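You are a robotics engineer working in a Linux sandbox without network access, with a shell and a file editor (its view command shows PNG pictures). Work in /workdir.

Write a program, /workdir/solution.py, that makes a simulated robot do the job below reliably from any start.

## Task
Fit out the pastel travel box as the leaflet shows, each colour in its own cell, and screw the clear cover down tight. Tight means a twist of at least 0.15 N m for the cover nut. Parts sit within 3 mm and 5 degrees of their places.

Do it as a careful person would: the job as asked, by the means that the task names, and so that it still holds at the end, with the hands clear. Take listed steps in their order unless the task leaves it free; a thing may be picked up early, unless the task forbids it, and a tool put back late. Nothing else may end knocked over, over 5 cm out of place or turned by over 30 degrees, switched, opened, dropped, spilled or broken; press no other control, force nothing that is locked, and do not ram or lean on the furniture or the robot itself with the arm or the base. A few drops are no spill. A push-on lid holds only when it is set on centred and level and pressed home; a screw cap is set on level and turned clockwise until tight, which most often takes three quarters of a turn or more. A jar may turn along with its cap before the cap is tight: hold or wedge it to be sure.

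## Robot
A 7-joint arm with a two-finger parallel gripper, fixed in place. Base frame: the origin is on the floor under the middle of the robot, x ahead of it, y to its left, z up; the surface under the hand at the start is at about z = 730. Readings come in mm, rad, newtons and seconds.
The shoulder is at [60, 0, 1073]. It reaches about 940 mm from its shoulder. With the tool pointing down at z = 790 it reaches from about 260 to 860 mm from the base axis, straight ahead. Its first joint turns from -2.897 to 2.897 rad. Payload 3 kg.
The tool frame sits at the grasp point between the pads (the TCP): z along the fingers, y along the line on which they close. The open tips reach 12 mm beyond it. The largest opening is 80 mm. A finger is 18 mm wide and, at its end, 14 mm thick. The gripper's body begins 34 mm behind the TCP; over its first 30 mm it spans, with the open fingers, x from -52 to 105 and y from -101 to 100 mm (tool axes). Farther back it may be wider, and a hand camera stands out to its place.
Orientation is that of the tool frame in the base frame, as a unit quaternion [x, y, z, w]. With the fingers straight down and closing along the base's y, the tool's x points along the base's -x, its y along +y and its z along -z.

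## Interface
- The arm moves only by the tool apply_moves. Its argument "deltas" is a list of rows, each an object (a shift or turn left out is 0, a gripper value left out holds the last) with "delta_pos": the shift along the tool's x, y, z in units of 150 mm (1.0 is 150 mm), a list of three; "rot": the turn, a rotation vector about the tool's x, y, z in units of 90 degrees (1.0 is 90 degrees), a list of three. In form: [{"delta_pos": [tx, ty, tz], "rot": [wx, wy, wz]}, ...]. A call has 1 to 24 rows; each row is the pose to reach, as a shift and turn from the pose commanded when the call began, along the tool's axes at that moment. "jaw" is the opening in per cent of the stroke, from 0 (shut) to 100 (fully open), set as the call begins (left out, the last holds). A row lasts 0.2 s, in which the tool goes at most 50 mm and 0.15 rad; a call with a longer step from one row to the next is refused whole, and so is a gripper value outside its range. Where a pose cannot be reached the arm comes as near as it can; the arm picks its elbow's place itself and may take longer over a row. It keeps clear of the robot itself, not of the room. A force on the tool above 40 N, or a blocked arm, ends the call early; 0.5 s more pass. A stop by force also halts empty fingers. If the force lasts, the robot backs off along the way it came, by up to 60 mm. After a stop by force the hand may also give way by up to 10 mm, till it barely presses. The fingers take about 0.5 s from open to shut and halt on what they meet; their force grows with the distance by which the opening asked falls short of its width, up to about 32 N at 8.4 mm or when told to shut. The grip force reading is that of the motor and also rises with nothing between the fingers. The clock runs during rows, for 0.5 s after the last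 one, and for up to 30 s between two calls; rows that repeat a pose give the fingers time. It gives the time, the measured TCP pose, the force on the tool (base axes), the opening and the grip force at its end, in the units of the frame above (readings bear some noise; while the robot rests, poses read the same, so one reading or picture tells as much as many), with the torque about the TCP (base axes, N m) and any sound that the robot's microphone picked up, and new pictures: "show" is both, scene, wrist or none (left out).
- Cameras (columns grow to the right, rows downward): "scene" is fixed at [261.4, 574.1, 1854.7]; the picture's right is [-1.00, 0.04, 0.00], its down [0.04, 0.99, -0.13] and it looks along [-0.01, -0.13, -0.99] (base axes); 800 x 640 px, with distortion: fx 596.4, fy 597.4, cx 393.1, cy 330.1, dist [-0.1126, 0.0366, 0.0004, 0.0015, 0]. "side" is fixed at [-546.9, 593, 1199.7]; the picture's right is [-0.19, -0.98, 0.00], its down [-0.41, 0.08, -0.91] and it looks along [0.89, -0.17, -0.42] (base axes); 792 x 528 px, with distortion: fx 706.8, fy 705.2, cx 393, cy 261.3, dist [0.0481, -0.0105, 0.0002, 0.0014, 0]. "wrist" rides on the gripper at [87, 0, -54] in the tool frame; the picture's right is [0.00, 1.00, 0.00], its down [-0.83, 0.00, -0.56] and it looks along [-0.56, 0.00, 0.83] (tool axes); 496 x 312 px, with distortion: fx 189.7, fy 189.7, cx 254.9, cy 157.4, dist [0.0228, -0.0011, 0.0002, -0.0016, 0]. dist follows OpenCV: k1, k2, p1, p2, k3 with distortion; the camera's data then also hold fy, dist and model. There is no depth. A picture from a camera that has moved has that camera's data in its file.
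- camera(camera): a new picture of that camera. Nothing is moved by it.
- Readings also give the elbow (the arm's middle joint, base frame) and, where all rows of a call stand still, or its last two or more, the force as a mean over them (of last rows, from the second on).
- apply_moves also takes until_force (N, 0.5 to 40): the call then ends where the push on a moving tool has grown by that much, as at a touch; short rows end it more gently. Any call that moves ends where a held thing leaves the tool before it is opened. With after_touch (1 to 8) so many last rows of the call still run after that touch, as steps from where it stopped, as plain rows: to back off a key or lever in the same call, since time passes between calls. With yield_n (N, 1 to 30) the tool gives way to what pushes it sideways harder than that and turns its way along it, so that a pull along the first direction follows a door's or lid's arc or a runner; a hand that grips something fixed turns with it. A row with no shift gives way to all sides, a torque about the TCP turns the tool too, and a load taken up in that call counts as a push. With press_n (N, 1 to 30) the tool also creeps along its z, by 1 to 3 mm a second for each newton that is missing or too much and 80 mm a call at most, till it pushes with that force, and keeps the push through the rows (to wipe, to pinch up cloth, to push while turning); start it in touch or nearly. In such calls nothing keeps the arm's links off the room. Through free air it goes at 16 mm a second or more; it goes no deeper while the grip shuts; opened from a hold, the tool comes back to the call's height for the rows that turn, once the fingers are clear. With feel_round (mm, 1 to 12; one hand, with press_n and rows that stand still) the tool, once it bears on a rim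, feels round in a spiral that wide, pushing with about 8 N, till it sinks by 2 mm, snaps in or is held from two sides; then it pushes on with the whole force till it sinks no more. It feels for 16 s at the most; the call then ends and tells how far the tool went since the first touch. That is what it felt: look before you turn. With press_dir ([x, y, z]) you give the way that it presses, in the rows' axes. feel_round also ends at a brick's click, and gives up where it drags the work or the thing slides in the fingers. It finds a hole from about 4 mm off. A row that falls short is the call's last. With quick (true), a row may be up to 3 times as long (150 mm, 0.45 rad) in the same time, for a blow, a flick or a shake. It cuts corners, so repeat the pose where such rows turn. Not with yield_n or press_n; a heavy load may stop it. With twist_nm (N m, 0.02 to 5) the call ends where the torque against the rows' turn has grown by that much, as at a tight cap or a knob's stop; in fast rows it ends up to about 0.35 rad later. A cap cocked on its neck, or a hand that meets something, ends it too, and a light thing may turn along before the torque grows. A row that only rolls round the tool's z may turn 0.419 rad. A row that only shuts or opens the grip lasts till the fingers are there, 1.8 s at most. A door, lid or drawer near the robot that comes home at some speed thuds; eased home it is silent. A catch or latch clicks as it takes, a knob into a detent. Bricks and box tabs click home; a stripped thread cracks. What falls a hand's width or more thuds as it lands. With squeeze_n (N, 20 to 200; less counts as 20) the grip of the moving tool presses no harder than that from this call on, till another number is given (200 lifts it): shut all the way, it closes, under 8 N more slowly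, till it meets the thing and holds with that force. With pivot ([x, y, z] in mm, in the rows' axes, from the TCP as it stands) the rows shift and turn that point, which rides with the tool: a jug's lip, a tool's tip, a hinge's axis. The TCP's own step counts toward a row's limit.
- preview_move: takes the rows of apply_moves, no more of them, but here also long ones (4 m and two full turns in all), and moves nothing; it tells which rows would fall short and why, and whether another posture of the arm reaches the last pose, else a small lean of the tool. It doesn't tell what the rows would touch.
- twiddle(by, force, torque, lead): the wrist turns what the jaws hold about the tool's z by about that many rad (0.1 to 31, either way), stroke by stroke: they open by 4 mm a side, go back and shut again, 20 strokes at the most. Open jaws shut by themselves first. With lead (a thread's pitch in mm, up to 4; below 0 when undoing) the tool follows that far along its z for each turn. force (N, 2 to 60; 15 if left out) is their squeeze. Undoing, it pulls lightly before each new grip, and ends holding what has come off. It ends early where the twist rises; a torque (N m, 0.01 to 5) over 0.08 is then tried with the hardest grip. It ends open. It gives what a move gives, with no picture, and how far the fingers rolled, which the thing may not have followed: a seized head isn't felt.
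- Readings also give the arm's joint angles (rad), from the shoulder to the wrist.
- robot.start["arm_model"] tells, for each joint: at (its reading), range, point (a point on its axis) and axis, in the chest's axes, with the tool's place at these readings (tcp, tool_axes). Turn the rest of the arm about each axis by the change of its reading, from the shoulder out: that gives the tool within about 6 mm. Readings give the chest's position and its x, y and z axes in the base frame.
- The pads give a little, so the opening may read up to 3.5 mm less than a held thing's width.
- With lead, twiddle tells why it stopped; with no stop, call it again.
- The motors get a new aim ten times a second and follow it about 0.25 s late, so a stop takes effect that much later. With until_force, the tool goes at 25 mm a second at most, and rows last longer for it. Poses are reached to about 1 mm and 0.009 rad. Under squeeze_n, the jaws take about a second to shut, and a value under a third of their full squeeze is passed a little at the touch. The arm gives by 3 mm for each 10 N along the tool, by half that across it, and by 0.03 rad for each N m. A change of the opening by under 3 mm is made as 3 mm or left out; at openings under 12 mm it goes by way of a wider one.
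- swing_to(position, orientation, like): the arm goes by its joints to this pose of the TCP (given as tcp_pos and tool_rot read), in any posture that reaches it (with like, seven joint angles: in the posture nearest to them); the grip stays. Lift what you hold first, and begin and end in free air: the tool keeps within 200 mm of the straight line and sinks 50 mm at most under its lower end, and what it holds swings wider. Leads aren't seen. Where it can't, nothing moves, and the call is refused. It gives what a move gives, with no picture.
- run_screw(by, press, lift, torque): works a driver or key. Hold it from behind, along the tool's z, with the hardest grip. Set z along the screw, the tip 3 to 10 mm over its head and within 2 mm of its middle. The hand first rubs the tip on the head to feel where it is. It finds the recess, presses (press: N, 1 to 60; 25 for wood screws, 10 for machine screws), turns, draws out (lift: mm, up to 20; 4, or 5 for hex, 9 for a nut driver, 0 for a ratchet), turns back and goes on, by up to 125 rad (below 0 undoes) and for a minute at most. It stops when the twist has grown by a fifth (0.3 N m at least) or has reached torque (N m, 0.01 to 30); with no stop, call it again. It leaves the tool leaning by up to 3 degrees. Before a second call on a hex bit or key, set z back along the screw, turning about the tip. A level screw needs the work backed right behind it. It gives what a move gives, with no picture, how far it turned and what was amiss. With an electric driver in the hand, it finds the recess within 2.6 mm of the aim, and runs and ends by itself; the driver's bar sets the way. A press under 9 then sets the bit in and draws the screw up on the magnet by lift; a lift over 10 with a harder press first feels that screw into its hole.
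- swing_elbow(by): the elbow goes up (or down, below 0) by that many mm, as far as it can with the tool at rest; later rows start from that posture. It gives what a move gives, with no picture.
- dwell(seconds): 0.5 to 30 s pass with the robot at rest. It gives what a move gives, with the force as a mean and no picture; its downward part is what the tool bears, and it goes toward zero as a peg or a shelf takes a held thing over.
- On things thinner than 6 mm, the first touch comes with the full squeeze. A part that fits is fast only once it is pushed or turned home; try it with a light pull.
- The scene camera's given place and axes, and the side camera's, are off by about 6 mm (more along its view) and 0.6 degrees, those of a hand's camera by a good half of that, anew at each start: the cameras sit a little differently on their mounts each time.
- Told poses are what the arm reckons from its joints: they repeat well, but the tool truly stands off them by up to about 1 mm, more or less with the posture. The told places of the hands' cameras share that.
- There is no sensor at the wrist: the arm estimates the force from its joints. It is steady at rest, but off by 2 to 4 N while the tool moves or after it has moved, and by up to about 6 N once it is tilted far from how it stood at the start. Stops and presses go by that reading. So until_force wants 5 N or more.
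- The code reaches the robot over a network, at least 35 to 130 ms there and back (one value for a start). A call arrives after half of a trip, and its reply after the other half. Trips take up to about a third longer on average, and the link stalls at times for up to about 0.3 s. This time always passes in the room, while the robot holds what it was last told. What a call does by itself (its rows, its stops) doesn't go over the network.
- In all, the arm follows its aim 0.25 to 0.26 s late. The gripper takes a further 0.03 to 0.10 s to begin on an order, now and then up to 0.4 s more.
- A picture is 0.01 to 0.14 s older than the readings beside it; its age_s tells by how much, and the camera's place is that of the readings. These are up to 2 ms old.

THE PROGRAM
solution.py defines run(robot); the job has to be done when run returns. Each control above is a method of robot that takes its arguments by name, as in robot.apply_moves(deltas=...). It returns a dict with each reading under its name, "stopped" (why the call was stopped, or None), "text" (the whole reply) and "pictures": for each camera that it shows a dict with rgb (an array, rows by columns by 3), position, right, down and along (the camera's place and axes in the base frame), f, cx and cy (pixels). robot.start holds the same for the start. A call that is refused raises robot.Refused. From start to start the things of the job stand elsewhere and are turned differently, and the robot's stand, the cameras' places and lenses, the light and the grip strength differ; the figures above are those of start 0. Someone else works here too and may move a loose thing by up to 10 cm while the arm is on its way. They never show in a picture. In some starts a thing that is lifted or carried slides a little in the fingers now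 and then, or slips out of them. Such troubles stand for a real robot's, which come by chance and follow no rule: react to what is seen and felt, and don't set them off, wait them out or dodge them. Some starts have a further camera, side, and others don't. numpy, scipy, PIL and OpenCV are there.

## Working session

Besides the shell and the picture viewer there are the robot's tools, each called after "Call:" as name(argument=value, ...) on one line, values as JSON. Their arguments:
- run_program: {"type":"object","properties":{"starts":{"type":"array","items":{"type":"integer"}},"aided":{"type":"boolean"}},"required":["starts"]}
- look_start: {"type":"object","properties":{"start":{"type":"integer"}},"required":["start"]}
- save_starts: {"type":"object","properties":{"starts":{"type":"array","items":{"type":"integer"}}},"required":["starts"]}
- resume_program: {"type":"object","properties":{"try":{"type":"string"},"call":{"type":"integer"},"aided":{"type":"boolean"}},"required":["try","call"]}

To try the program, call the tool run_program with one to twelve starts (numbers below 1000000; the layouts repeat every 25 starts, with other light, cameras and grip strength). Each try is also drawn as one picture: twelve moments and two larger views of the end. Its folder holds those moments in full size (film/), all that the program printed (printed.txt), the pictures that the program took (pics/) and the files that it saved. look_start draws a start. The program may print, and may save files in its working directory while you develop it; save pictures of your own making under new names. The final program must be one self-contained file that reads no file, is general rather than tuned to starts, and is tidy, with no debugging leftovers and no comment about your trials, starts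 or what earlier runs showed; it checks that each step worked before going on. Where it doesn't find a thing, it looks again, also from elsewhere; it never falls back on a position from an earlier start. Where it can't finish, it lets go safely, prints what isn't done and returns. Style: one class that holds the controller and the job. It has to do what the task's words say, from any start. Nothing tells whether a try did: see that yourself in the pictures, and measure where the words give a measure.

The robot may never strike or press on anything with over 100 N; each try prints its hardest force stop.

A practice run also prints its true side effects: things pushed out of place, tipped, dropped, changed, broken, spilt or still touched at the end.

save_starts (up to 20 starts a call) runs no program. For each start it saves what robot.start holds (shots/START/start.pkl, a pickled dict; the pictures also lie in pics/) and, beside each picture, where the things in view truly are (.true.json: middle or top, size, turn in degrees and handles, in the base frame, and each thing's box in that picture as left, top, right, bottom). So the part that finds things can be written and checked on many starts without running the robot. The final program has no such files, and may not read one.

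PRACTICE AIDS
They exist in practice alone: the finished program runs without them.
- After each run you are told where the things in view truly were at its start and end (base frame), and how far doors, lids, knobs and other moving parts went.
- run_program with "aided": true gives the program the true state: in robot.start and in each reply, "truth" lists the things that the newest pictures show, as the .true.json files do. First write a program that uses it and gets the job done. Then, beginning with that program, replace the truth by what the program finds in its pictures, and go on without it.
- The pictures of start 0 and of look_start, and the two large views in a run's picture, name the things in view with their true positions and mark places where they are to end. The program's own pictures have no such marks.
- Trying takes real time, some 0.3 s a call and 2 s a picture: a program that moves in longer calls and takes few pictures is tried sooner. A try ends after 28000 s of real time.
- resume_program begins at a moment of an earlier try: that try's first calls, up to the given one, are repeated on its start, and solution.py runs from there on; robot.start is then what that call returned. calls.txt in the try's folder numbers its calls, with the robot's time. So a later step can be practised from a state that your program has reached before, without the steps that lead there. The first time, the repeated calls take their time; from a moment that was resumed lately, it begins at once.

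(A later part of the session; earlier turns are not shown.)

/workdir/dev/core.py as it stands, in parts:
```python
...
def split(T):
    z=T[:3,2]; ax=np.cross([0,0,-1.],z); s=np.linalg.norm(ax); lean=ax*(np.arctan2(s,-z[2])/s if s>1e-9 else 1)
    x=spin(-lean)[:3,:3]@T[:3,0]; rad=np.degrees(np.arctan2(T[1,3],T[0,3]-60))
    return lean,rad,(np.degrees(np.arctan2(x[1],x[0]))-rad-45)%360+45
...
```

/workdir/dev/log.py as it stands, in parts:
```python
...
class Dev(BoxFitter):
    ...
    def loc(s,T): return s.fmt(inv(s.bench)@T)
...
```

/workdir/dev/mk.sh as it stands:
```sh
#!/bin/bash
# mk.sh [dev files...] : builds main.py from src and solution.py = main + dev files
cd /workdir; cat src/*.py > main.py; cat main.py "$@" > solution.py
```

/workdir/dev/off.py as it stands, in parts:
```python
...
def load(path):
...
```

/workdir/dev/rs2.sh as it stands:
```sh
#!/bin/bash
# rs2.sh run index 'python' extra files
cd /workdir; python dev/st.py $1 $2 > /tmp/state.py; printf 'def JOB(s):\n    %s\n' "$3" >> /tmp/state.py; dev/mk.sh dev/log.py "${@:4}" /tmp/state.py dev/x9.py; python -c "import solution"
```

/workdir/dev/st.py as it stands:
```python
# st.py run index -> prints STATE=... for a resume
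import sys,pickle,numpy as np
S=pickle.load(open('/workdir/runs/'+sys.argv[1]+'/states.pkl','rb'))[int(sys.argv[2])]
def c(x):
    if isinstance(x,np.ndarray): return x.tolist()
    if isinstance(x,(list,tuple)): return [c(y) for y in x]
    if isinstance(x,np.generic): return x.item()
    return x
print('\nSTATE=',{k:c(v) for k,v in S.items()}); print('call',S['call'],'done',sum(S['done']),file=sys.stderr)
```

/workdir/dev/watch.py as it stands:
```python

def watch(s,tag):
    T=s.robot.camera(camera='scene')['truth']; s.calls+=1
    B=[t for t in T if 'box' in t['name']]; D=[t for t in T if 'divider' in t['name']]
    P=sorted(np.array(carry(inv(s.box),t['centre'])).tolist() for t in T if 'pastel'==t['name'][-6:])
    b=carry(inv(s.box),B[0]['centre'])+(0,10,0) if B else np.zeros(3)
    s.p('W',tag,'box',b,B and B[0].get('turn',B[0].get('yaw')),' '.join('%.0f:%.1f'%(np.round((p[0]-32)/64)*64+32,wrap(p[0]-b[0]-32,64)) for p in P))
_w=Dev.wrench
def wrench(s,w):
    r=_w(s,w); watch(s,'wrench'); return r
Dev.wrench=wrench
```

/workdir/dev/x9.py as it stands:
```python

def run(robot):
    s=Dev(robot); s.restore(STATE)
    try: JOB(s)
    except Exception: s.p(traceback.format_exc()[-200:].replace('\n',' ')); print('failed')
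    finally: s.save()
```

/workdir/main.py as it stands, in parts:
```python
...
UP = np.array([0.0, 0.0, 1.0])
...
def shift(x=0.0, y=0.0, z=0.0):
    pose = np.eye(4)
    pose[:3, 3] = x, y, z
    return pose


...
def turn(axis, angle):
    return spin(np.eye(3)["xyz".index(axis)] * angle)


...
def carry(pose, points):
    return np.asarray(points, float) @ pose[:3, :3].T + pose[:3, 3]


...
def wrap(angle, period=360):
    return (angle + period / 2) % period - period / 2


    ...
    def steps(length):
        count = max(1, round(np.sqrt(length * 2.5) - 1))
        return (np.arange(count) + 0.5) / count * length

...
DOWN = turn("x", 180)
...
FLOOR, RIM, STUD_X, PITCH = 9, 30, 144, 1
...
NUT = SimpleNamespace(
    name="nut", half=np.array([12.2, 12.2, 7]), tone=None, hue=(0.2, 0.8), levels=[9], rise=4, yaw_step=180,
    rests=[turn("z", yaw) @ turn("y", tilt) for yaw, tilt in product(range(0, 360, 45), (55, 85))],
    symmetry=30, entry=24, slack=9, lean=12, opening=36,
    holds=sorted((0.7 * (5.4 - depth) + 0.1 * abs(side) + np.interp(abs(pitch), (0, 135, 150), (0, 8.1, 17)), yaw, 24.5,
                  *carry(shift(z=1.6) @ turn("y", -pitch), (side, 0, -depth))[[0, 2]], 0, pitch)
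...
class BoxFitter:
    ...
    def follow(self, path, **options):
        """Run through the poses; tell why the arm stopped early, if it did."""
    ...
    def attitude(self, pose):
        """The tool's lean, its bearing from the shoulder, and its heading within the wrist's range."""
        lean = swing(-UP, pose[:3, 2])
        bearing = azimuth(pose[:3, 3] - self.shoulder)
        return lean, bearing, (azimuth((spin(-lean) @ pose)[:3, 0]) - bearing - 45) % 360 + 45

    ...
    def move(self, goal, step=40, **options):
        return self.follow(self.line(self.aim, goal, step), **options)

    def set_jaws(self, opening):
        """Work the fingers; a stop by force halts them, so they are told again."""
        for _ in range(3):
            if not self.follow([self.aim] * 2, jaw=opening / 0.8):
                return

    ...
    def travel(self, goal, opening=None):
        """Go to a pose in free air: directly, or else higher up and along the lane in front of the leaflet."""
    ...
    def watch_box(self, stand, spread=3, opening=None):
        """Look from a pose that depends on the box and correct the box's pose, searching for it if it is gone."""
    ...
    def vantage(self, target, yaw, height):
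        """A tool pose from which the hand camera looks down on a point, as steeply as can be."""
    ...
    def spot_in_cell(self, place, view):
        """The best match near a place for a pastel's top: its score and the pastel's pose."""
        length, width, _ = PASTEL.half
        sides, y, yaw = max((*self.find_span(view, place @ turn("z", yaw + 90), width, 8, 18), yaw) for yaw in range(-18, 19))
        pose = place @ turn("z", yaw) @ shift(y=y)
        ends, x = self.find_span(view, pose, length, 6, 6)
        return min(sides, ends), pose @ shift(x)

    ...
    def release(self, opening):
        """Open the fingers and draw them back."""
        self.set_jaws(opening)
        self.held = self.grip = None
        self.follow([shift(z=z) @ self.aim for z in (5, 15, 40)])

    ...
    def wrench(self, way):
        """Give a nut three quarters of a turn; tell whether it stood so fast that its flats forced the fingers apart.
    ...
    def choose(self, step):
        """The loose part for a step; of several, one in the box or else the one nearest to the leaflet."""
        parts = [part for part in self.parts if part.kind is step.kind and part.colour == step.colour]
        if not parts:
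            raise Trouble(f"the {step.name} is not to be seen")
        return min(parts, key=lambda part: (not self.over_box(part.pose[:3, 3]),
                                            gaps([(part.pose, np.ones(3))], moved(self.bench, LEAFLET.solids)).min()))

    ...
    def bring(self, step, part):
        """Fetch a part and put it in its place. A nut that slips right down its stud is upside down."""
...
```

```bash
cd /workdir; sed -n '1012,1016p;1030,1046p' runs/072_start216/calls.txt | tr '\n' ';'; cat > /tmp/job.py <<'E'
def last_wrench(s):
    s.aim=s.tool.copy(); watch(s,'start'); s.set_jaws(0); watch(s,'shut')
    for k in range(7):
        s.follow([s.aim@turn('z',15)]); watch(s,'w %.1f %s'%(s.width,s.reply['moment']))
    s.release(36); watch(s,'released')
E
dev/rs2.sh 072_start216 21 'last_wrench(s)' dev/watch.py /tmp/job.py
```

```text
1012 1440.1 s apply_moves;1013 1442.2 s apply_moves;1014 1445.5 s apply_moves;1015 1446.7 s apply_moves;1016 1447.5 s apply_moves;1030 1459.9 s apply_moves;1031 1460.7 s apply_moves;1032 1461.5 s apply_moves;1033 1462.3 s apply_moves;1034 1464.3 s apply_moves;1035 1467.5 s apply_moves;1036 1468.7 s apply_moves;1037 1469.5 s apply_moves;1038 1470.4 s apply_moves;1039 1471.2 s apply_moves;1040 1472.0 s apply_moves;1041 1472.8 s apply_moves;1042 1473.6 s apply_moves;1043 1474.8 s apply_moves;1044 1476.1 s apply_moves;1045 1479.5 s apply_moves;1046 1479.6 s camera;call 838 done 19
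```

Call:
resume_program(try="072_start216", call=1035, aided=true)

```text
start 216: the program ran to its end; ended at 1467 s after 20 calls; force stops 1, the hardest at 40 N; side effects: none; picture: runs/074_start216/film.png
truly, at the start (base frame, mm): pastel travel box middle [579.0, 18.0, 764.0], turned -90.0 degrees; short divider middle [708.0, 218.0, 747.0], turned -90.0 degrees; short divider middle [707.0, 66.0, 747.0], turned -90.0 degrees; short divider middle [707.0, -86.0, 747.0], turned -90.0 degrees; long divider middle [434.0, 19.0, 747.0], turned -90.0 degrees; long divider middle [470.0, 19.0, 747.0], turned -90.0 degrees; jumbo pastel middle [617.0, 302.0, 748.0], turned -31.0 degrees; jumbo pastel middle [461.0, 249.0, 748.0], turned 178.0 degrees; jumbo pastel middle [570.0, 229.0, 748.0], turned -96.0 degrees; jumbo pastel middle [479.0, 409.0, 748.0], turned -129.0 degrees; jumbo pastel middle [610.0, 398.0, 748.0], turned -136.0 degrees; jumbo pastel middle [704.0, 496.0, 739.0], turned 35.0 degrees; jumbo pastel middle [513.0, 521.0, 739.0], turned 40.0 degrees; jumbo pastel middle [673.0, 217.0, 748.0], turned -67.0 degrees; jumbo pastel middle [544.0, 403.0, 748.0], turned -67.0 degrees; jumbo pastel middle [693.0, 405.0, 748.0], turned -168.0 degrees
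truly, at the end (base frame, mm): pastel travel box middle [578.0, 20.0, 764.0], turned -90.0 degrees; short divider middle [588.0, 84.0, 755.0], turned 180.0 degrees; short divider middle [588.0, 20.0, 755.0], turned 180.0 degrees; short divider middle [588.0, -44.0, 755.0], turned 0.0 degrees; long divider middle [568.0, 20.0, 755.0], turned -90.0 degrees; long divider middle [607.0, 20.0, 755.0], turned -90.0 degrees; jumbo pastel middle [626.0, 116.0, 756.0], turned -91.0 degrees; jumbo pastel middle [626.0, 52.0, 756.0], turned 89.0 degrees; jumbo pastel middle [625.0, -13.0, 756.0], turned -90.0 degrees; jumbo pastel middle [625.0, -77.0, 756.0], turned 90.0 degrees; jumbo pastel middle [588.0, 116.0, 756.0], turned -90.0 degrees; jumbo pastel middle [587.0, 51.0, 756.0], turned 90.0 degrees; jumbo pastel middle [587.0, -12.0, 756.0], turned -90.0 degrees; jumbo pastel middle [587.0, -78.0, 756.0], turned -90.0 degrees; jumbo pastel middle [549.0, 115.0, 756.0], turned -90.0 degrees; jumbo pastel middle [550.0, 52.0, 756.0], turned 90.0 degrees
```

```bash
cd /workdir; d=$(ls -d runs/* | tail -1); grep " W \|wrench True\|TROUBLE\|Error" $d/dbg.txt | cut -c13-200
```

```text
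 W start box [-1.  -0.  26.4] -90.0 -96:-0.5 -96:-0.1 -96:1.3 -32:-0.6 -32:0.3 -32:0.9 32:-0.1 32:0.5 96:0.5 96:1.9
 W shut box [-1.  -0.  26.4] -90.0 -96:-0.5 -96:-0.1 -96:1.3 -32:-0.6 -32:0.3 -32:0.9 32:-0.1 32:0.5 96:0.5 96:1.9
 W w 24.3 [-0.44, 0.26, 0.43] box [-1.  -0.  26.4] -90.0 -96:-0.5 -96:-0.1 -96:1.3 -32:-0.6 -32:0.3 -32:0.9 32:-0.1 32:0.5 96:0.5 96:1.9
 W w 24.9 [-0.17, 0.06, 0.23] box [-1.  -0.  26.4] -90.0 -96:-0.5 -96:-0.1 -96:1.3 -32:-0.6 -32:0.3 -32:0.9 32:-0.1 32:0.5 96:0.5 96:1.9
 W w 24.8 [-0.06, -0.09, 0.14] box [-1.  -0.  26.4] -90.0 -96:-0.5 -96:-0.1 -96:1.3 -32:-0.6 -32:0.3 -32:0.9 32:-0.1 32:0.5 96:0.5 96:1.9
 W w 23.5 [-0.28, -0.05, 0.33] box [-1.  -0.  26.4] -90.0 -96:-0.5 -96:-0.1 -96:1.3 -32:-0.6 -32:0.3 -32:0.9 32:-0.1 32:0.5 96:0.5 96:1.9
 W w 24.4 [-0.12, -0.17, 0.54] box [-1.  -0.  26.4] -90.0 -96:-0.5 -96:-0.1 -96:1.3 -32:-0.6 -32:0.3 -32:0.9 32:-0.1 32:0.5 96:0.5 96:1.9
 W w 25.1 [-0.14, -0.05, 0.17] box [-1.  -0.  26.4] -90.0 -96:-0.5 -96:-0.1 -96:1.3 -32:-0.6 -32:0.3 -32:0.9 32:-0.1 32:0.5 96:0.5 96:1.9
 W w 24.1 [-0.11, 0.13, 0.19] box [-1.  -0.  26.4] -90.0 -96:-0.5 -96:-0.1 -96:1.3 -32:-0.6 -32:0.3 -32:0.9 32:-0.1 32:0.5 96:0.5 96:1.9
 W released box [-1.  -0.  26.4] -90.0 -96:-0.5 -96:-0.1 -96:1.3 -32:-0.6 -32:0.3 -32:0.9 32:-0.1 32:0.5 96:0.5 96:1.9
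```

```bash
cd /workdir; d=$(ls -d runs/* | tail -1); grep -n "STOP\|note" $d/dbg.txt | cut -c1-250; tail -25 $d/calls.txt | tr '\n' ';'; cat $d/printed.txt | head; grep -n "force stop" -r runs/072_start216/printed.txt; ls $d
```

```text
1031 1450.3 s apply_moves;1032 1451.2 s apply_moves;1033 1452.0 s apply_moves;1034 1452.8 s apply_moves;1035 1456.0 s apply_moves;1036 1456.2 s camera;1037 1457.4 s apply_moves;1038 1457.5 s camera;1039 1458.4 s apply_moves;1040 1458.5 s camera;1041 1459.3 s apply_moves;1042 1459.5 s camera;1043 1460.3 s apply_moves;1044 1460.4 s camera;1045 1461.3 s apply_moves;1046 1461.4 s camera;1047 1462.2 s apply_moves;1048 1462.3 s camera;1049 1463.2 s apply_moves;1050 1463.3 s camera;1051 1464.1 s apply_moves;1052 1464.3 s camera;1053 1465.9 s apply_moves;1054 1467.2 s apply_moves;1055 1467.3 s camera;calls.txt
dbg.txt
film
film.png
log.pkl
pics
printed.txt
solution.py
```

```bash
cd /workdir; cat > /tmp/te.txt <<'E'
213 0.2,-0.4 -0.9,-0.2 0.2,0.6 0.5,-0.6 -0.9,0.1 0.9,0.3 0.5,-0.3 0.9,-0.1 1.6,-0.1 0.6,0.1
214 0.3,-0.3 0.6,-1.2 0.3,-0.1 1.3,-0.4 0.1,-0.4 1.9,-0.0 0.1,-0.3 -0.3,-0.6 -0.8,0.1 -1.1,-0.2
215 -0.4,-1.0 -0.0,-0.2 1.7,-0.7 0.7,0.1 -0.3,0.2 -0.7,-1.1 1.1,-0.2 0.7,-0.1 1.2,0.1 1.5,-0.5
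216 0.9,-0.1 0.9,0.1 2.9,-0.7 2.9,-0.5 -0.0,-0.1 2.0,-0.9 2.0,-0.7 4.0,-0.5 1.1,-1.1 0.1,0.1
217 -0.5,0.1 -0.2,-0.3 -1.9,0.1 -0.2,-0.3 -0.3,-0.1 0.0,-0.5 0.4,0.6 2.1,0.3 -0.8,0.4 -1.9,0.1
218 -0.8,0.3 -0.8,0.7 1.2,-0.9 0.2,0.5 -1.2,0.3 -2.2,0.7 -1.2,0.1 0.8,0.5 -1.6,0.3 -0.6,-0.3
219 1.5,-0.2 1.5,-0.1 0.5,0.1 0.5,0.2 1.6,-0.2 0.6,-0.1 1.6,0.1 0.6,-0.8 1.7,-0.2 0.7,0.9
220 2.0,-0.8 -0.4,-1.1 0.7,-0.4 -0.3,-0.6 -0.3,0.3 0.9,-0.5 0.6,0.0 0.3,0.6 -0.4,0.7 0.1,-0.8
221 1.1,0.5 1.5,-0.8 1.9,-0.6 0.8,-0.5 1.0,-0.4 1.3,-0.3 -0.5,0.6 -0.8,0.0 0.8,0.1 0.4,0.9
222 0.3,0.6 0.6,-0.1 0.2,-0.1 -0.1,-0.1 -0.4,-0.3 0.6,-0.3 0.2,-0.3 -0.8,0.4 -1.2,0.2 -0.8,0.9
223 0.7,-1.1 1.1,-0.8 1.4,-0.4 1.1,-0.8 0.5,0.1 0.2,1.2 1.2,0.8 1.6,-0.3 1.0,0.6 0.7,0.3
224 1.0,0.4 -0.7,-0.2 -0.4,-0.1 -0.7,0.7 1.2,0.2 0.2,0.3 -0.2,-0.3 0.2,-0.3 1.4,-0.0 0.4,0.1
E
python - <<'E'
import re,numpy as np
np.set_printoptions(precision=1,suppress=True,linewidth=200,sign=' ')
C='yellow orange red pink green teal blue purple white grey'.split(); A=[]
for l in open('/tmp/te.txt'):
    w=l.split(); t=np.array([x.split(',') for x in w[1:]],float); m={}
    for r in open(f'/workdir/runs/072_start{w[0]}/dbg.txt'):
        g=re.search(r'inspect \d+ \[(\S+) (\S+) .*\] \S+ (\w+)',r)
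        if g: m[g[3]]=(float(g[1]),float(g[2]))
    m=np.array([m[c] for c in C]); d=(t-m)[:,0]; A.append(d)
    print(w[0],'cols',np.array([d[[0,4,8]].mean(),d[[1,5,9]].mean(),d[[2,6]].mean(),d[[3,7]].mean()]),'measured max',np.linalg.norm(m,axis=1).max().round(1))
print(np.mean(A,0))
E
```

```text
213 cols [ 0.1  0.  -0.5  0.5] measured max 0.9
214 cols [-0.4  0.5 -0.1  0.2] measured max 1.1
215 cols [-0.2  0.9  1.1  0.8] measured max 1.5
216 cols [ 0.6  0.9  2.7  3. ] measured max 1.0
217 cols [-1.  -0.8 -0.6  1.2] measured max 1.1
218 cols [-1.2 -1.1 -0.2  1. ] measured max 1.1
219 cols [ 0.6  0.9  0.8  0.3] measured max 1.3
220 cols [ 0.4  0.5  1.1 -0.2] measured max 1.1
221 cols [ 0.2  0.4  0.7  0.6] measured max 1.1
222 cols [-0.9 -0.4 -0.3  0.1] measured max 1.3
223 cols [ 0.2  1.2  0.3  1. ] measured max 1.6
224 cols [ 0.9  0.6  0.6  0.5] measured max 1.0
[ 0.1  0.2  0.7  0.7 -0.4  0.3  0.3  0.8  0.1  0.4]
```

```bash
cd /workdir; cat > dev/creep.py <<'E'

def meas(s,tag):
    out=[]
    for k in (5,6,7,8):
        st=s.steps[k]; v=s.watch_box(lambda: s.vantage((s.box@st.place)[:3,3],-90,122)); r=[]
        for st in (s.steps[k],s.steps[k+4],s.steps[k+8]):
            sc,p=s.spot_in_cell(s.box@st.place,v); e=inv(s.box@st.place)@p
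            r.append('%4.1f'%e[0,3] if sc>.25 else '   .')
        out.append(' '.join(r))
    s.p('M %-14s'%tag,' | '.join(out),s.loc(s.box))
def over(s,step,height,way=1):
    bearing = s.attitude(s.box @ step.place @ DOWN)[1]
    return shift(*carry(s.box @ step.place, UP * height)) @ turn("z", bearing + 220 + 135 * way) @ DOWN
def strokes(s,step,n,way,proud,extra=0):
    s.watch_box(lambda: over(s,step,50), 4, NUT.opening)
    s.travel(over(s,step,30,way)@turn('z',extra)); s.move(over(s,step,proud+8.5,way)@turn('z',extra),5,until_force=8)
    for _ in range(n):
        if s.wrench(way): break
    proud=(s.aim - s.box @ step.place)[2, 3] - 8.5; s.release(NUT.opening); return proud
def creep(s):
    s.aim=s.tool.copy(); meas(s,'start'); st=s.steps[18]
    s.bring(st,s.choose(st)); meas(s,'nut on'); p=5.5
    for k in range(3): p=strokes(s,st,3,1,p); meas(s,'3 strokes %.1f'%p)
    for k in range(4):
        for e in (0,8,15,23): strokes(s,st,1,1,0,e)
        meas(s,'4 finals')
E
python - <<'E'
import pickle
S=pickle.load(open('/workdir/runs/072_start218/states.pkl','rb')); print([(i,s['call'],sum(s['done'])) for i,s in enumerate(S)][-4:])
E
dev/rs2.sh 072_start218 18 'creep(s)' dev/creep.py
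```

```text
[(16, 411, 16), (17, 458, 17), (18, 479, 18), (19, 684, 19)]call 479 done 18
```

Call:
resume_program(try="072_start218", call=479, aided=true)

```text
start 218: the program ran to its end; ended at 1194 s after 440 calls; force stops 0; side effects: none; picture: runs/075_start218/film.png
truly, at the start (base frame, mm): pastel travel box middle [543.0, -72.0, 764.0], turned -90.0 degrees; short divider middle [642.0, 208.0, 747.0], turned 0.0 degrees; short divider middle [671.0, -23.0, 747.0], turned -90.0 degrees; short divider middle [672.0, -175.0, 747.0], turned -90.0 degrees; long divider middle [398.0, -73.0, 747.0], turned -90.0 degrees; long divider middle [434.0, -73.0, 747.0], turned -90.0 degrees; jumbo pastel middle [531.0, 221.0, 748.0], turned -90.0 degrees; jumbo pastel middle [505.0, 300.0, 748.0], turned 37.0 degrees; jumbo pastel middle [367.0, 147.0, 748.0], turned -90.0 degrees; jumbo pastel middle [399.0, 287.0, 748.0], turned 147.0 degrees; jumbo pastel middle [575.0, 297.0, 748.0], turned 101.0 degrees; jumbo pastel middle [653.0, 371.0, 739.0], turned -172.0 degrees; jumbo pastel middle [389.0, 465.0, 739.0], turned -91.0 degrees; jumbo pastel middle [591.0, 139.0, 748.0], turned -94.0 degrees; jumbo pastel middle [565.0, 422.0, 739.0], turned 87.0 degrees; jumbo pastel middle [653.0, 279.0, 748.0], turned -159.0 degrees
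truly, at the end (base frame, mm): pastel travel box middle [543.0, -78.0, 764.0], turned -90.0 degrees; short divider middle [552.0, -142.0, 755.0], turned 0.0 degrees; short divider middle [553.0, -14.0, 755.0], turned 0.0 degrees; short divider middle [553.0, -78.0, 755.0], turned 0.0 degrees; long divider middle [533.0, -77.0, 755.0], turned -90.0 degrees; long divider middle [571.0, -77.0, 755.0], turned -90.0 degrees; jumbo pastel middle [591.0, 19.0, 756.0], turned -90.0 degrees; jumbo pastel middle [591.0, -44.0, 756.0], turned -90.0 degrees; jumbo pastel middle [590.0, -110.0, 756.0], turned -90.0 degrees; jumbo pastel middle [591.0, -172.0, 756.0], turned 90.0 degrees; jumbo pastel middle [553.0, 20.0, 756.0], turned 90.0 degrees; jumbo pastel middle [553.0, -44.0, 756.0], turned 90.0 degrees; jumbo pastel middle [552.0, -109.0, 756.0], turned -90.0 degrees; jumbo pastel middle [553.0, -173.0, 756.0], turned -89.0 degrees; jumbo pastel middle [515.0, 20.0, 756.0], turned 90.0 degrees; jumbo pastel middle [515.0, -44.0, 756.0], turned 90.0 degrees
```

```bash
cd /workdir; d=$(ls -d runs/* | tail -1); grep " M \|wrench True\|TROUBLE\|Error\|Trouble" $d/dbg.txt | cut -c13-150 | sed 's/ p-*0.[0-9] r-*0.[0-9]//; s/j7.*//'
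```

```text
 M start           0.5    .    . |    .    .    . |    .    .    . | -0.8    .    . [-0.2 -0.4 0.0 | -0.0]
 M nut on          0.5    .    . |    .    .    . |    .    .    . | -0.7    .    . [-0.2 -0.5 0.0 | -0.0]
 M 3 strokes 3.2  -0.5    .    . |    .    .    . |    .    .    . | -1.5    .    . [1.2 -0.3 0.0 | -0.0]
 M 3 strokes 1.0  -1.8    .    . |    .    .    . |    .    .    . | -2.0    .    . [2.5 -0.8 0.0 | -0.2]
 wrench True [144.0 0.0 48.8 | 61.0 v] 23.2 23.2 23.2 24.4 
 M 3 strokes -0.5 -1.0    .    . |    .    .    . |    .    .    . | -1.8    . -4.8 [3.4 -0.5 0.0 | -0.2]
 wrench True [144.4 0.2 49.8 | 61.0 v] 24.4 24.6 23.2 24.4 
 wrench True [144.5 0.1 48.9 | 52.8 v] 24.6 24.2 23.5 24.8 
 wrench True [143.8 0.4 49.0 | 45.7 v] 24.6 23.5 24.2 24.8 
 wrench True [144.4 0.2 49.6 | 37.7 v] 24.2 23.5 24.6 
 M 4 finals       -0.8    .    . |    .    .    . |    .    . -4.5 | -1.8    . -4.8 [4.4 -0.5 0.0 | -0.4]
 wrench True [144.3 0.7 49.2 | 60.9 v] 24.2 24.8 23.5 24.2 24.8 
 wrench True [144.2 -0.1 49.3 | 53.1 v] 24.6 24.4 23.2 24.6 
 wrench True [143.8 -0.1 49.4 | 46.2 v] 24.6 23.7 24.2 24.8 
 wrench True [143.6 0.2 49.6 | 37.9 v] 24.4 23.2 24.6 
 M 4 finals       -1.0    .    . |    .    .    . |    .    .    . | -2.0    .    . [4.9 -0.7 0.0 | -0.5]
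 wrench True [144.2 -0.1 49.5 | 60.9 v] 23.9 24.8 23.7 23.9 24.8 
 wrench True [143.7 0.0 49.5 | 52.9 v] 24.6 24.4 23.2 24.6 
 wrench True [144.1 0.5 49.3 | 46.1 v] 24.8 23.7 23.9 24.8 
 wrench True [143.9 0.2 49.4 | 37.9 v] 24.4 23.2 24.6 
 M 4 finals          .    .    . |    .    . -5.0 |    .    .    . | -2.0    .    . [5.2 -0.5 0.0 | -0.6]
 wrench True [144.1 0.4 49.8 | 61.0 v] 23.9 24.8 23.7 23.9 24.8 
 wrench True [144.0 -0.1 49.5 | 53.1 v] 24.6 24.6 23.2 24.6 
 wrench True [144.5 0.2 49.5 | 46.1 v] 24.8 23.9 23.7 24.8 
 wrench True [144.4 -0.0 49.5 | 38.0 v] 24.6 23.2 24.6 
 M 4 finals       -1.2    .    . |    .    .    . |    .    .    . | -2.3    .    . [5.6 -0.9 0.0 | -0.8]
```

```bash
cd /workdir; cat > dev/creep.py <<'E'

def meas(s,tag):
    for _ in range(2): s.watch_box(lambda: s.vantage(s.box[:3,3],-90,170))
    T=s.robot.camera(camera='wrist')['truth']; s.calls+=1
    P=np.array([carry(inv(s.box),t['centre']) for t in T if 'pastel'==t['name'][-6:]]); e=np.c_[wrap(P[:,0]-32,64),wrap(P[:,1],38)]
    s.p('M %-22s'%tag,len(P),'mean %.2f %.2f'%tuple(e.mean(0)),'left %.2f right %.2f'%(e[P[:,0]<0,0].mean(),e[P[:,0]>0,0].mean()),s.loc(s.box))
def over(s,step,height,way=1):
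    bearing = s.attitude(s.box @ step.place @ DOWN)[1]
    return shift(*carry(s.box @ step.place, UP * height)) @ turn("z", bearing + 220 + 135 * way) @ DOWN
def shut(s,mode):
    t=s.time
    if mode=='squeeze': s.follow([s.aim]*2,jaw=0,squeeze_n=40)
    elif mode=='soft': s.follow([s.aim]*2,jaw=0,squeeze_n=20); s.follow([s.aim]*2,jaw=0,squeeze_n=200)
    elif mode=='staged': s.set_jaws(26.5); s.set_jaws(22.5); s.set_jaws(0)
    else: s.follow([s.aim]*2,jaw=0,squeeze_n=200)
    s.p('shut',mode,round(s.time-t,1),s.width,s.reply['gripper_force'])
def strokes(s,step,n,way,proud,mode):
    s.watch_box(lambda: over(s,step,50), 4, NUT.opening)
    s.travel(over(s,step,30,way)); s.move(over(s,step,proud+8.5,way),5,until_force=8)
    for _ in range(n):
        shut(s,mode); s.follow([s.aim @ turn("z", 15 * way*k) for k in range(1,19)]); s.follow([s.aim]*2,jaw=45,squeeze_n=200)
        back = [s.aim @ turn("z", -way * angle) for angle in np.linspace(22.5, 270, 12)]
        s.follow(back + [back[-1] @ shift(z=0.75 * PITCH * way)])
    proud=(s.aim - s.box @ step.place)[2, 3] - 8.5; s.release(NUT.opening); return proud
def creep(s,modes):
    s.aim=s.tool.copy(); meas(s,'start'); st=s.steps[18]
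    s.bring(st,s.choose(st)); meas(s,'nut on'); p=strokes(s,st,1,1,5.5,'normal'); meas(s,'first')
    for mode in modes:
        for way in (1,-1): p=strokes(s,st,5,way,p,mode); meas(s,'%s %d %.1f'%(mode,way,p))
E
dev/rs2.sh 072_start218 18 'creep(s,["normal","squeeze","soft","staged","normal","squeeze","soft","staged"])' dev/creep.py
```

```text
call 479 done 18
```

Call:
resume_program(try="072_start218", call=479, aided=true)

```text
start 218: the program ran to its end; ended at 1907 s after 613 calls; force stops 0; side effects: none; picture: runs/076_start218/film.png
truly, at the start (base frame, mm): pastel travel box middle [543.0, -72.0, 764.0], turned -90.0 degrees; short divider middle [642.0, 208.0, 747.0], turned 0.0 degrees; short divider middle [671.0, -23.0, 747.0], turned -90.0 degrees; short divider middle [672.0, -175.0, 747.0], turned -90.0 degrees; long divider middle [398.0, -73.0, 747.0], turned -90.0 degrees; long divider middle [434.0, -73.0, 747.0], turned -90.0 degrees; jumbo pastel middle [531.0, 221.0, 748.0], turned -90.0 degrees; jumbo pastel middle [505.0, 300.0, 748.0], turned 37.0 degrees; jumbo pastel middle [367.0, 147.0, 748.0], turned -90.0 degrees; jumbo pastel middle [399.0, 287.0, 748.0], turned 147.0 degrees; jumbo pastel middle [575.0, 297.0, 748.0], turned 101.0 degrees; jumbo pastel middle [653.0, 371.0, 739.0], turned -172.0 degrees; jumbo pastel middle [389.0, 465.0, 739.0], turned -91.0 degrees; jumbo pastel middle [591.0, 139.0, 748.0], turned -94.0 degrees; jumbo pastel middle [565.0, 422.0, 739.0], turned 87.0 degrees; jumbo pastel middle [653.0, 279.0, 748.0], turned -159.0 degrees
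truly, at the end (base frame, mm): pastel travel box middle [545.0, -90.0, 764.0], turned -90.0 degrees; short divider middle [556.0, -154.0, 755.0], turned 1.0 degrees; short divider middle [554.0, -26.0, 755.0], turned 1.0 degrees; short divider middle [555.0, -90.0, 755.0], turned 1.0 degrees; long divider middle [536.0, -90.0, 755.0], turned -89.0 degrees; long divider middle [574.0, -89.0, 755.0], turned -89.0 degrees; jumbo pastel middle [592.0, 12.0, 756.0], turned -90.0 degrees; jumbo pastel middle [594.0, -53.0, 756.0], turned -89.0 degrees; jumbo pastel middle [594.0, -120.0, 756.0], turned -89.0 degrees; jumbo pastel middle [596.0, -183.0, 756.0], turned 92.0 degrees; jumbo pastel middle [554.0, 8.0, 756.0], turned 91.0 degrees; jumbo pastel middle [555.0, -55.0, 756.0], turned 92.0 degrees; jumbo pastel middle [555.0, -121.0, 756.0], turned -88.0 degrees; jumbo pastel middle [558.0, -187.0, 756.0], turned -88.0 degrees; jumbo pastel middle [516.0, 10.0, 756.0], turned 91.0 degrees; jumbo pastel middle [516.0, -56.0, 756.0], turned 91.0 degrees
```

```bash
cd /workdir; d=$(ls -d runs/* | tail -1); grep " M \|TROUBLE\|Error\|Trouble" $d/dbg.txt | cut -c13-150 | sed 's/ p-*0.[0-9] r-*0.[0-9]//; s/j7.*//'; grep shut $d/dbg.txt | cut -c13- | sort | uniq -c | sort -k3,3 | awk '{k[$3]++; if(k[$3]<4) print}'
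```

```text
 M start                  10 mean -1.62 -0.57 left -1.86 right -1.27 [-0.2 -0.3 0.0 | -0.1]
 M nut on                 10 mean -1.63 -0.31 left -1.79 right -1.38 [-0.2 -0.6 0.0 | -0.1]
 M first                  10 mean -1.59 -0.19 left -1.71 right -1.42 [1.1 -0.8 0.0 | -0.2]
 M normal 1 1.0           10 mean -2.22 -0.48 left -2.58 right -1.67 [2.3 -1.1 0.0 | -0.4]
 M normal -1 4.8          10 mean -1.93 -0.53 left -2.31 right -1.35 [3.0 -0.4 0.0 | -0.2]
 M squeeze 1 1.0          10 mean -2.76 -0.34 left -3.06 right -2.30 [4.0 -0.5 0.0 | -0.3]
 M squeeze -1 4.8         10 mean -3.00 -0.14 left -3.43 right -2.34 [4.5 -0.6 0.0 | -0.3]
 M soft 1 1.0             10 mean -3.37 -0.08 left -3.82 right -2.70 [5.5 -1.0 0.0 | -0.5]
 M soft -1 4.8            10 mean -3.31 -0.10 left -3.59 right -2.88 [6.0 -0.7 0.0 | -0.5]
 M staged 1 1.0           10 mean -3.46 -0.17 left -3.89 right -2.83 [7.6 -1.1 0.0 | -0.7]
 M staged -1 4.8          10 mean -3.39 -0.32 left -3.87 right -2.67 [8.3 -0.3 0.0 | -0.5]
 M normal 1 1.0           10 mean -3.34 -0.29 left -3.77 right -2.70 [10.0 -0.8 0.0 | -0.6]
 M normal -1 4.8          10 mean -3.60 0.03 left -4.20 right -2.71 [11.1 0.2 0.0 | -0.4]
 M squeeze 1 1.0          10 mean -3.41 0.05 left -4.44 right -1.87 [12.5 -0.1 0.0 | -0.4]
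 M squeeze -1 4.8         10 mean -3.11 -0.17 left -4.07 right -1.69 [13.1 0.6 0.0 | -0.2]
 M soft 1 1.0             10 mean -3.63 -0.41 left -4.60 right -2.17 [14.8 0.7 0.0 | -0.3]
 M soft -1 4.8            10 mean -3.54 0.13 left -4.43 right -2.19 [15.7 0.7 0.0 | -0.1]
 M staged 1 1.0           10 mean -3.75 0.30 left -4.70 right -2.32 [16.8 0.5 0.0 | -0.2]
 M staged -1 4.8          10 mean -3.96 0.12 left -4.97 right -2.44 [17.7 1.1 0.0 | -0.1]
      1  shut normal 1.1 23.2 36.9
      1  shut normal 1.2 23.2 36.4
      1  shut normal 1.2 23.2 36.6
      1  shut soft 2.5 23.2 35.7
      1  shut soft 2.5 23.2 35.8
      1  shut soft 2.5 23.2 35.9
      1  shut squeeze 1.1 23.2 36.8
      1  shut squeeze 1.1 23.2 37.2
      1  shut squeeze 1.2 23.2 36.3
      1  shut staged 3.0 23.2 35.9
      1  shut staged 3.1 23.2 36.0
      1  shut staged 3.1 23.2 36.1
```

```bash
cd /workdir && wc -l src/*.py && cat src/h_job.py
```

```text
  178 src/a_geometry.py
  116 src/b_constants.py
  175 src/c_motion.py
  163 src/d_vision.py
  108 src/e_box.py
  216 src/f_parts.py
  340 src/g_hands.py
  236 src/h_job.py
 1532 total
    # ---- the job ----

    def present(self, step):
        """Bring the held part just over its place; give the tool pose that seats it."""
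        def goal():
            pose = self.seat(step.kind, self.grip, step.place)
            if pose is None:
                raise Trouble(f"the {step.kind.name} does not sit well in the fingers")
            return pose

        def above(height):
            pose = goal()
            sunk = (self.box @ step.place - pose @ self.grip)[2, 3]
            return shift(z=step.kind.entry + height + sunk) @ pose

        turning = 1.5 if step.kind is COVER else 0.3
        self.measure_grip(self.watch_box(lambda: above(50)), (3, 0.4, 3, 0.3, 4, turning))
        for _ in range(3):
            if self.measure_grip(self.watch_box(lambda: above(0), 1), (2, 0.4, 2, 0.3, 3, turning)) < 2:
                break
        self.move(above(-4))
        return goal()

    def insert(self, kind, goal):
        """Lower the held part, feeling round for the opening wherever it catches."""
        for reach in (0, 1.2, 1.2, 2, 2, 3):
            if reach:
                part, angles = self.aim @ self.grip, np.radians(np.arange(22) * 50)
                radii = reach * np.minimum(1, 0.3 + np.arange(22) / 14)
                sway = 0 if kind is NUT else np.degrees(0.7 / kind.half[0])
                path = [nudge((r * np.cos(a), r * np.sin(a), -2, 0, 0, sway * r * np.sin(a * 0.45)))
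                        for a, r in zip(angles, radii)] + [shift(z=-2)]
                self.follow([part @ row @ inv(self.grip) for row in path])
            stopped = self.move(shift(z=goal[2, 3] - self.aim[2, 3] - 3) @ self.aim, 4, until_force=6)
            if self.width < 1.5:
                raise Trouble(f"the {kind.name} left the fingers")
            if not stopped or self.tool[2, 3] - goal[2, 3] < kind.slack:
                return
        self.move(shift(z=goal[2, 3] + kind.entry + 10 - self.aim[2, 3]) @ self.aim, 5)
        raise Trouble(f"the {kind.name} does not go in")

    def press(self, step, along):
        """Push on a divider's top with the shut fingers; give how far it stands proud."""
        poses = [self.box @ step.place @ shift(along, 0, 8) @ turn("z", yaw) @ DOWN @ shift(z=-TIP) for yaw in (0, 180)]
        pose = min(filter(self.reaches, poses), key=lambda p: abs(self.attitude(p)[2] - self.attitude(self.aim)[2]))
        self.travel(shift(z=28) @ pose, opening=0)
        self.move(shift(z=14) @ pose)
        self.move(shift(z=-4) @ pose, 2.5, until_force=8)
        proud = self.tool[2, 3] - pose[2, 3]
        self.move(shift(z=28) @ pose)
        return proud

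    def deviation(self, step):
        """Take a close look at a fitted part; give its pose relative to its place."""
        kind, yaw = step.kind, azimuth((inv(self.bench) @ self.aim)[:3, 0])
        view = self.watch_box(lambda: self.vantage((self.box @ step.place)[:3, 3], yaw, 110 + kind.half[0] / 2))
        place = self.box @ step.place
        if kind is PASTEL:
            score, pose = self.spot_in_cell(place, view)
            present = score > 0.24 and self.misfit(self.shade(kind, pose, [view]), step.colour) < 0.55
        else:
            hiding = [solid for solid in self.fixtures() if norm((solid[0] - place)[:3, 3]) > 1]
            pose, quality = self.fit(kind, place, [view], (3, 3, 0.4, 0.3, 0.3, min(3, 120 / kind.half[0])), hiding)
            present = quality > 0.27
        if not present:
            raise Trouble(f"the {step.name} is not in its place")
        return inv(place) @ pose

    def align(self, step):
        """Check a pastel in its cell, and draw it to the middle under the finger tips if it lies off."""
        for distance, angle in ((1.4, 2.5), (1.6, 3), (2, 3.5), (2.3, 4)):
            error = self.deviation(step)
            if is_small(error, distance, angle):
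                return
            top = self.box @ step.place @ shift(z=9.5)
            start = top @ shift(*error[:2, 3]) @ turn("z", azimuth(error[:3, 0]))
            touch = self.fingertip([shift(z=1.5) @ top], self.fixtures(), (90, 270))
            if touch is None:
                break
            self.drag(start @ touch, top @ touch)
        raise Trouble(f"the {step.name} does not lie straight")

    def wrench(self, way):
        """Give a nut three quarters of a turn; tell whether it stood so fast that its flats forced the fingers apart.

        That takes about twice the twist that counts as tight, and shows more clearly than the arm's torque does.
        """
        self.set_jaws(0)
        narrowest = self.width
        if narrowest < 20:
            raise Trouble("the fingers did not close on the nut")
        for _ in range(18):
            self.follow([self.aim @ turn("z", 15 * way)])
            narrowest = min(narrowest, self.width)
            if self.width > narrowest + 1:
                return True
        self.set_jaws(NUT.opening)
        back = [self.aim @ turn("z", -way * angle) for angle in np.linspace(22.5, 270, 12)]
        self.follow(back + [back[-1] @ shift(z=0.75 * PITCH * way)])
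        return False

    def tighten(self, step):
        """Screw a nut down till it is tight; if it binds before it is down, undo it a little and go on."""
        def over(height, way=1):
            bearing = self.attitude(self.box @ step.place @ DOWN)[1]
            return shift(*carry(self.box @ step.place, UP * height)) @ turn("z", bearing + 220 + 135 * way) @ DOWN

        proud, fast = 5, False
        for _ in range(8):
            view = self.watch_box(lambda: over(50), 4, NUT.opening)
            nut, quality = self.fit(NUT, self.box @ step.place @ shift(z=proud), [view], (0.3, 0.3, 3, 0, 0, 0))
            if quality < 0.3:
                raise Trouble("the nut is not on its stud")
            proud = max(0, (nut - self.box @ step.place)[2, 3])
            if fast and proud < 2.8:
                return
            way, strokes = (-1, 1) if fast else (1, 5)
            self.travel(over(30, way))
            self.move(over(proud + 8.5, way), 5, until_force=8)
            fast = any(self.wrench(way) for _ in range(strokes)) and way > 0
            proud = (self.aim - self.box @ step.place)[2, 3] - 8.5
            self.release(NUT.opening)
        raise Trouble("the nut does not get tight")

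    def choose(self, step):
        """The loose part for a step; of several, one in the box or else the one nearest to the leaflet."""
        parts = [part for part in self.parts if part.kind is step.kind and part.colour == step.colour]
        if not parts:
            raise Trouble(f"the {step.name} is not to be seen")
        return min(parts, key=lambda part: (not self.over_box(part.pose[:3, 3]),
                                            gaps([(part.pose, np.ones(3))], moved(self.bench, LEAFLET.solids)).min()))

    def fetch(self, step, part):
        """Take a part, setting it down and taking it anew till the grip is fit for its place."""
        for _ in range(5):
            self.make_way(part, step.place)
            if self.take(part, step.place):
                return
            if step.kind in DIVIDERS and abs(self.grip[1, 2]) > 0.7:
                self.stand_up(step.place)
            else:
                self.park()
        raise Trouble(f"there is no good grip on the {step.name}")

    def bring(self, step, part):
        """Fetch a part and put it in its place. A nut that slips right down its stud is upside down."""
        for _ in range(3):
            self.fetch(step, part)
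            goal = self.present(step)
            if step.kind is PASTEL:
                self.move(goal, 4, until_force=6)
            else:
                self.insert(step.kind, goal)
            if step.kind is not NUT or self.tool[2, 3] > goal[2, 3] + 3:
                part.pose = self.box @ step.place
                return self.release(step.kind.opening)
            self.rise(40)
            self.park()
            part.pose = part.pose @ turn("x", 180)
        raise Trouble("the nut does not catch its thread")

    def install(self, step):
        """Fit one part and check it. A pastel that is in its cell or a nut that is on its stud stays there."""
        kind, part = step.kind, self.choose(step)
        x, y, z = carry(inv(self.box @ step.place), part.pose[:3, 3])
        aside = max(abs(x), abs(y))
        if not (kind is PASTEL and aside < 10 and z < 3 or kind is NUT and aside < 4 and z < 12):
            self.bring(step, part)
        if kind is NUT:
            self.tighten(step)
        if kind in DIVIDERS and max(abs(self.press(step, sign * kind.half[0] * 0.7)) for sign in (1, -1)) > 2:
            raise Trouble(f"the {step.name} is not home")
        if kind is PASTEL:
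            self.align(step)
        elif not is_small(self.deviation(step), 3, 5):
            raise Trouble(f"the {step.name} is not in its place")
        self.parts = [other for other in self.parts if other is not part]
        step.done = True

    def recheck(self, step):
        """Look at a fitted pastel once more; one that has shifted is fitted again."""
        if not step.done:
            return self.install(step)
        step.done = False
        if not is_small(self.deviation(step), 2.3, 4):
            raise Trouble(f"the {step.name} has shifted")
        step.done = True

    def let_go(self):
        """Put down what is held and take the empty hand up."""
        if self.held and self.width > 1.5:
            self.rise(30)
            self.regain_box()
            self.park()
        elif self.held and self.held.kind is COVER:
            self.dropped = self.tool @ self.grip
        self.held = self.grip = None
        self.set_jaws(min(80, self.width + 8))
        self.rise(60)

    def persist(self, action, step=None):
        """Try an action till it works, finding out anew where things are after each mishap."""
        for attempt in range(ATTEMPTS):
            try:
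                if attempt and self.box is not None:
                    self.let_go()
                self.unwind()
                if attempt and step:
                    self.regain_box()
                    self.survey(step)
                return action(step) if step else action()
            except (Trouble, self.robot.Refused):
                if attempt == ATTEMPTS - 1:
                    raise

    def work(self):
        try:
            self.persist(self.find_box)
            self.persist(self.survey)
            for step in self.steps:
                for earlier in self.steps:
                    if step.kind is COVER and earlier.kind is PASTEL:
                        self.persist(self.recheck, earlier)
                self.persist(self.install, step)
            print("The box is fitted out and both nuts are tight.")
        except (Trouble, self.robot.Refused) as trouble:
            print(f"Stopped: {trouble}. Not done:", ", ".join(step.name for step in self.steps if not step.done))
        try:
            self.let_go()
        except (Trouble, self.robot.Refused):
            self.move(shift(z=-150) @ self.aim, 4, until_force=5)
            self.release(min(80, self.width + 10))


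def run(robot):
    BoxFitter(robot).work()
```

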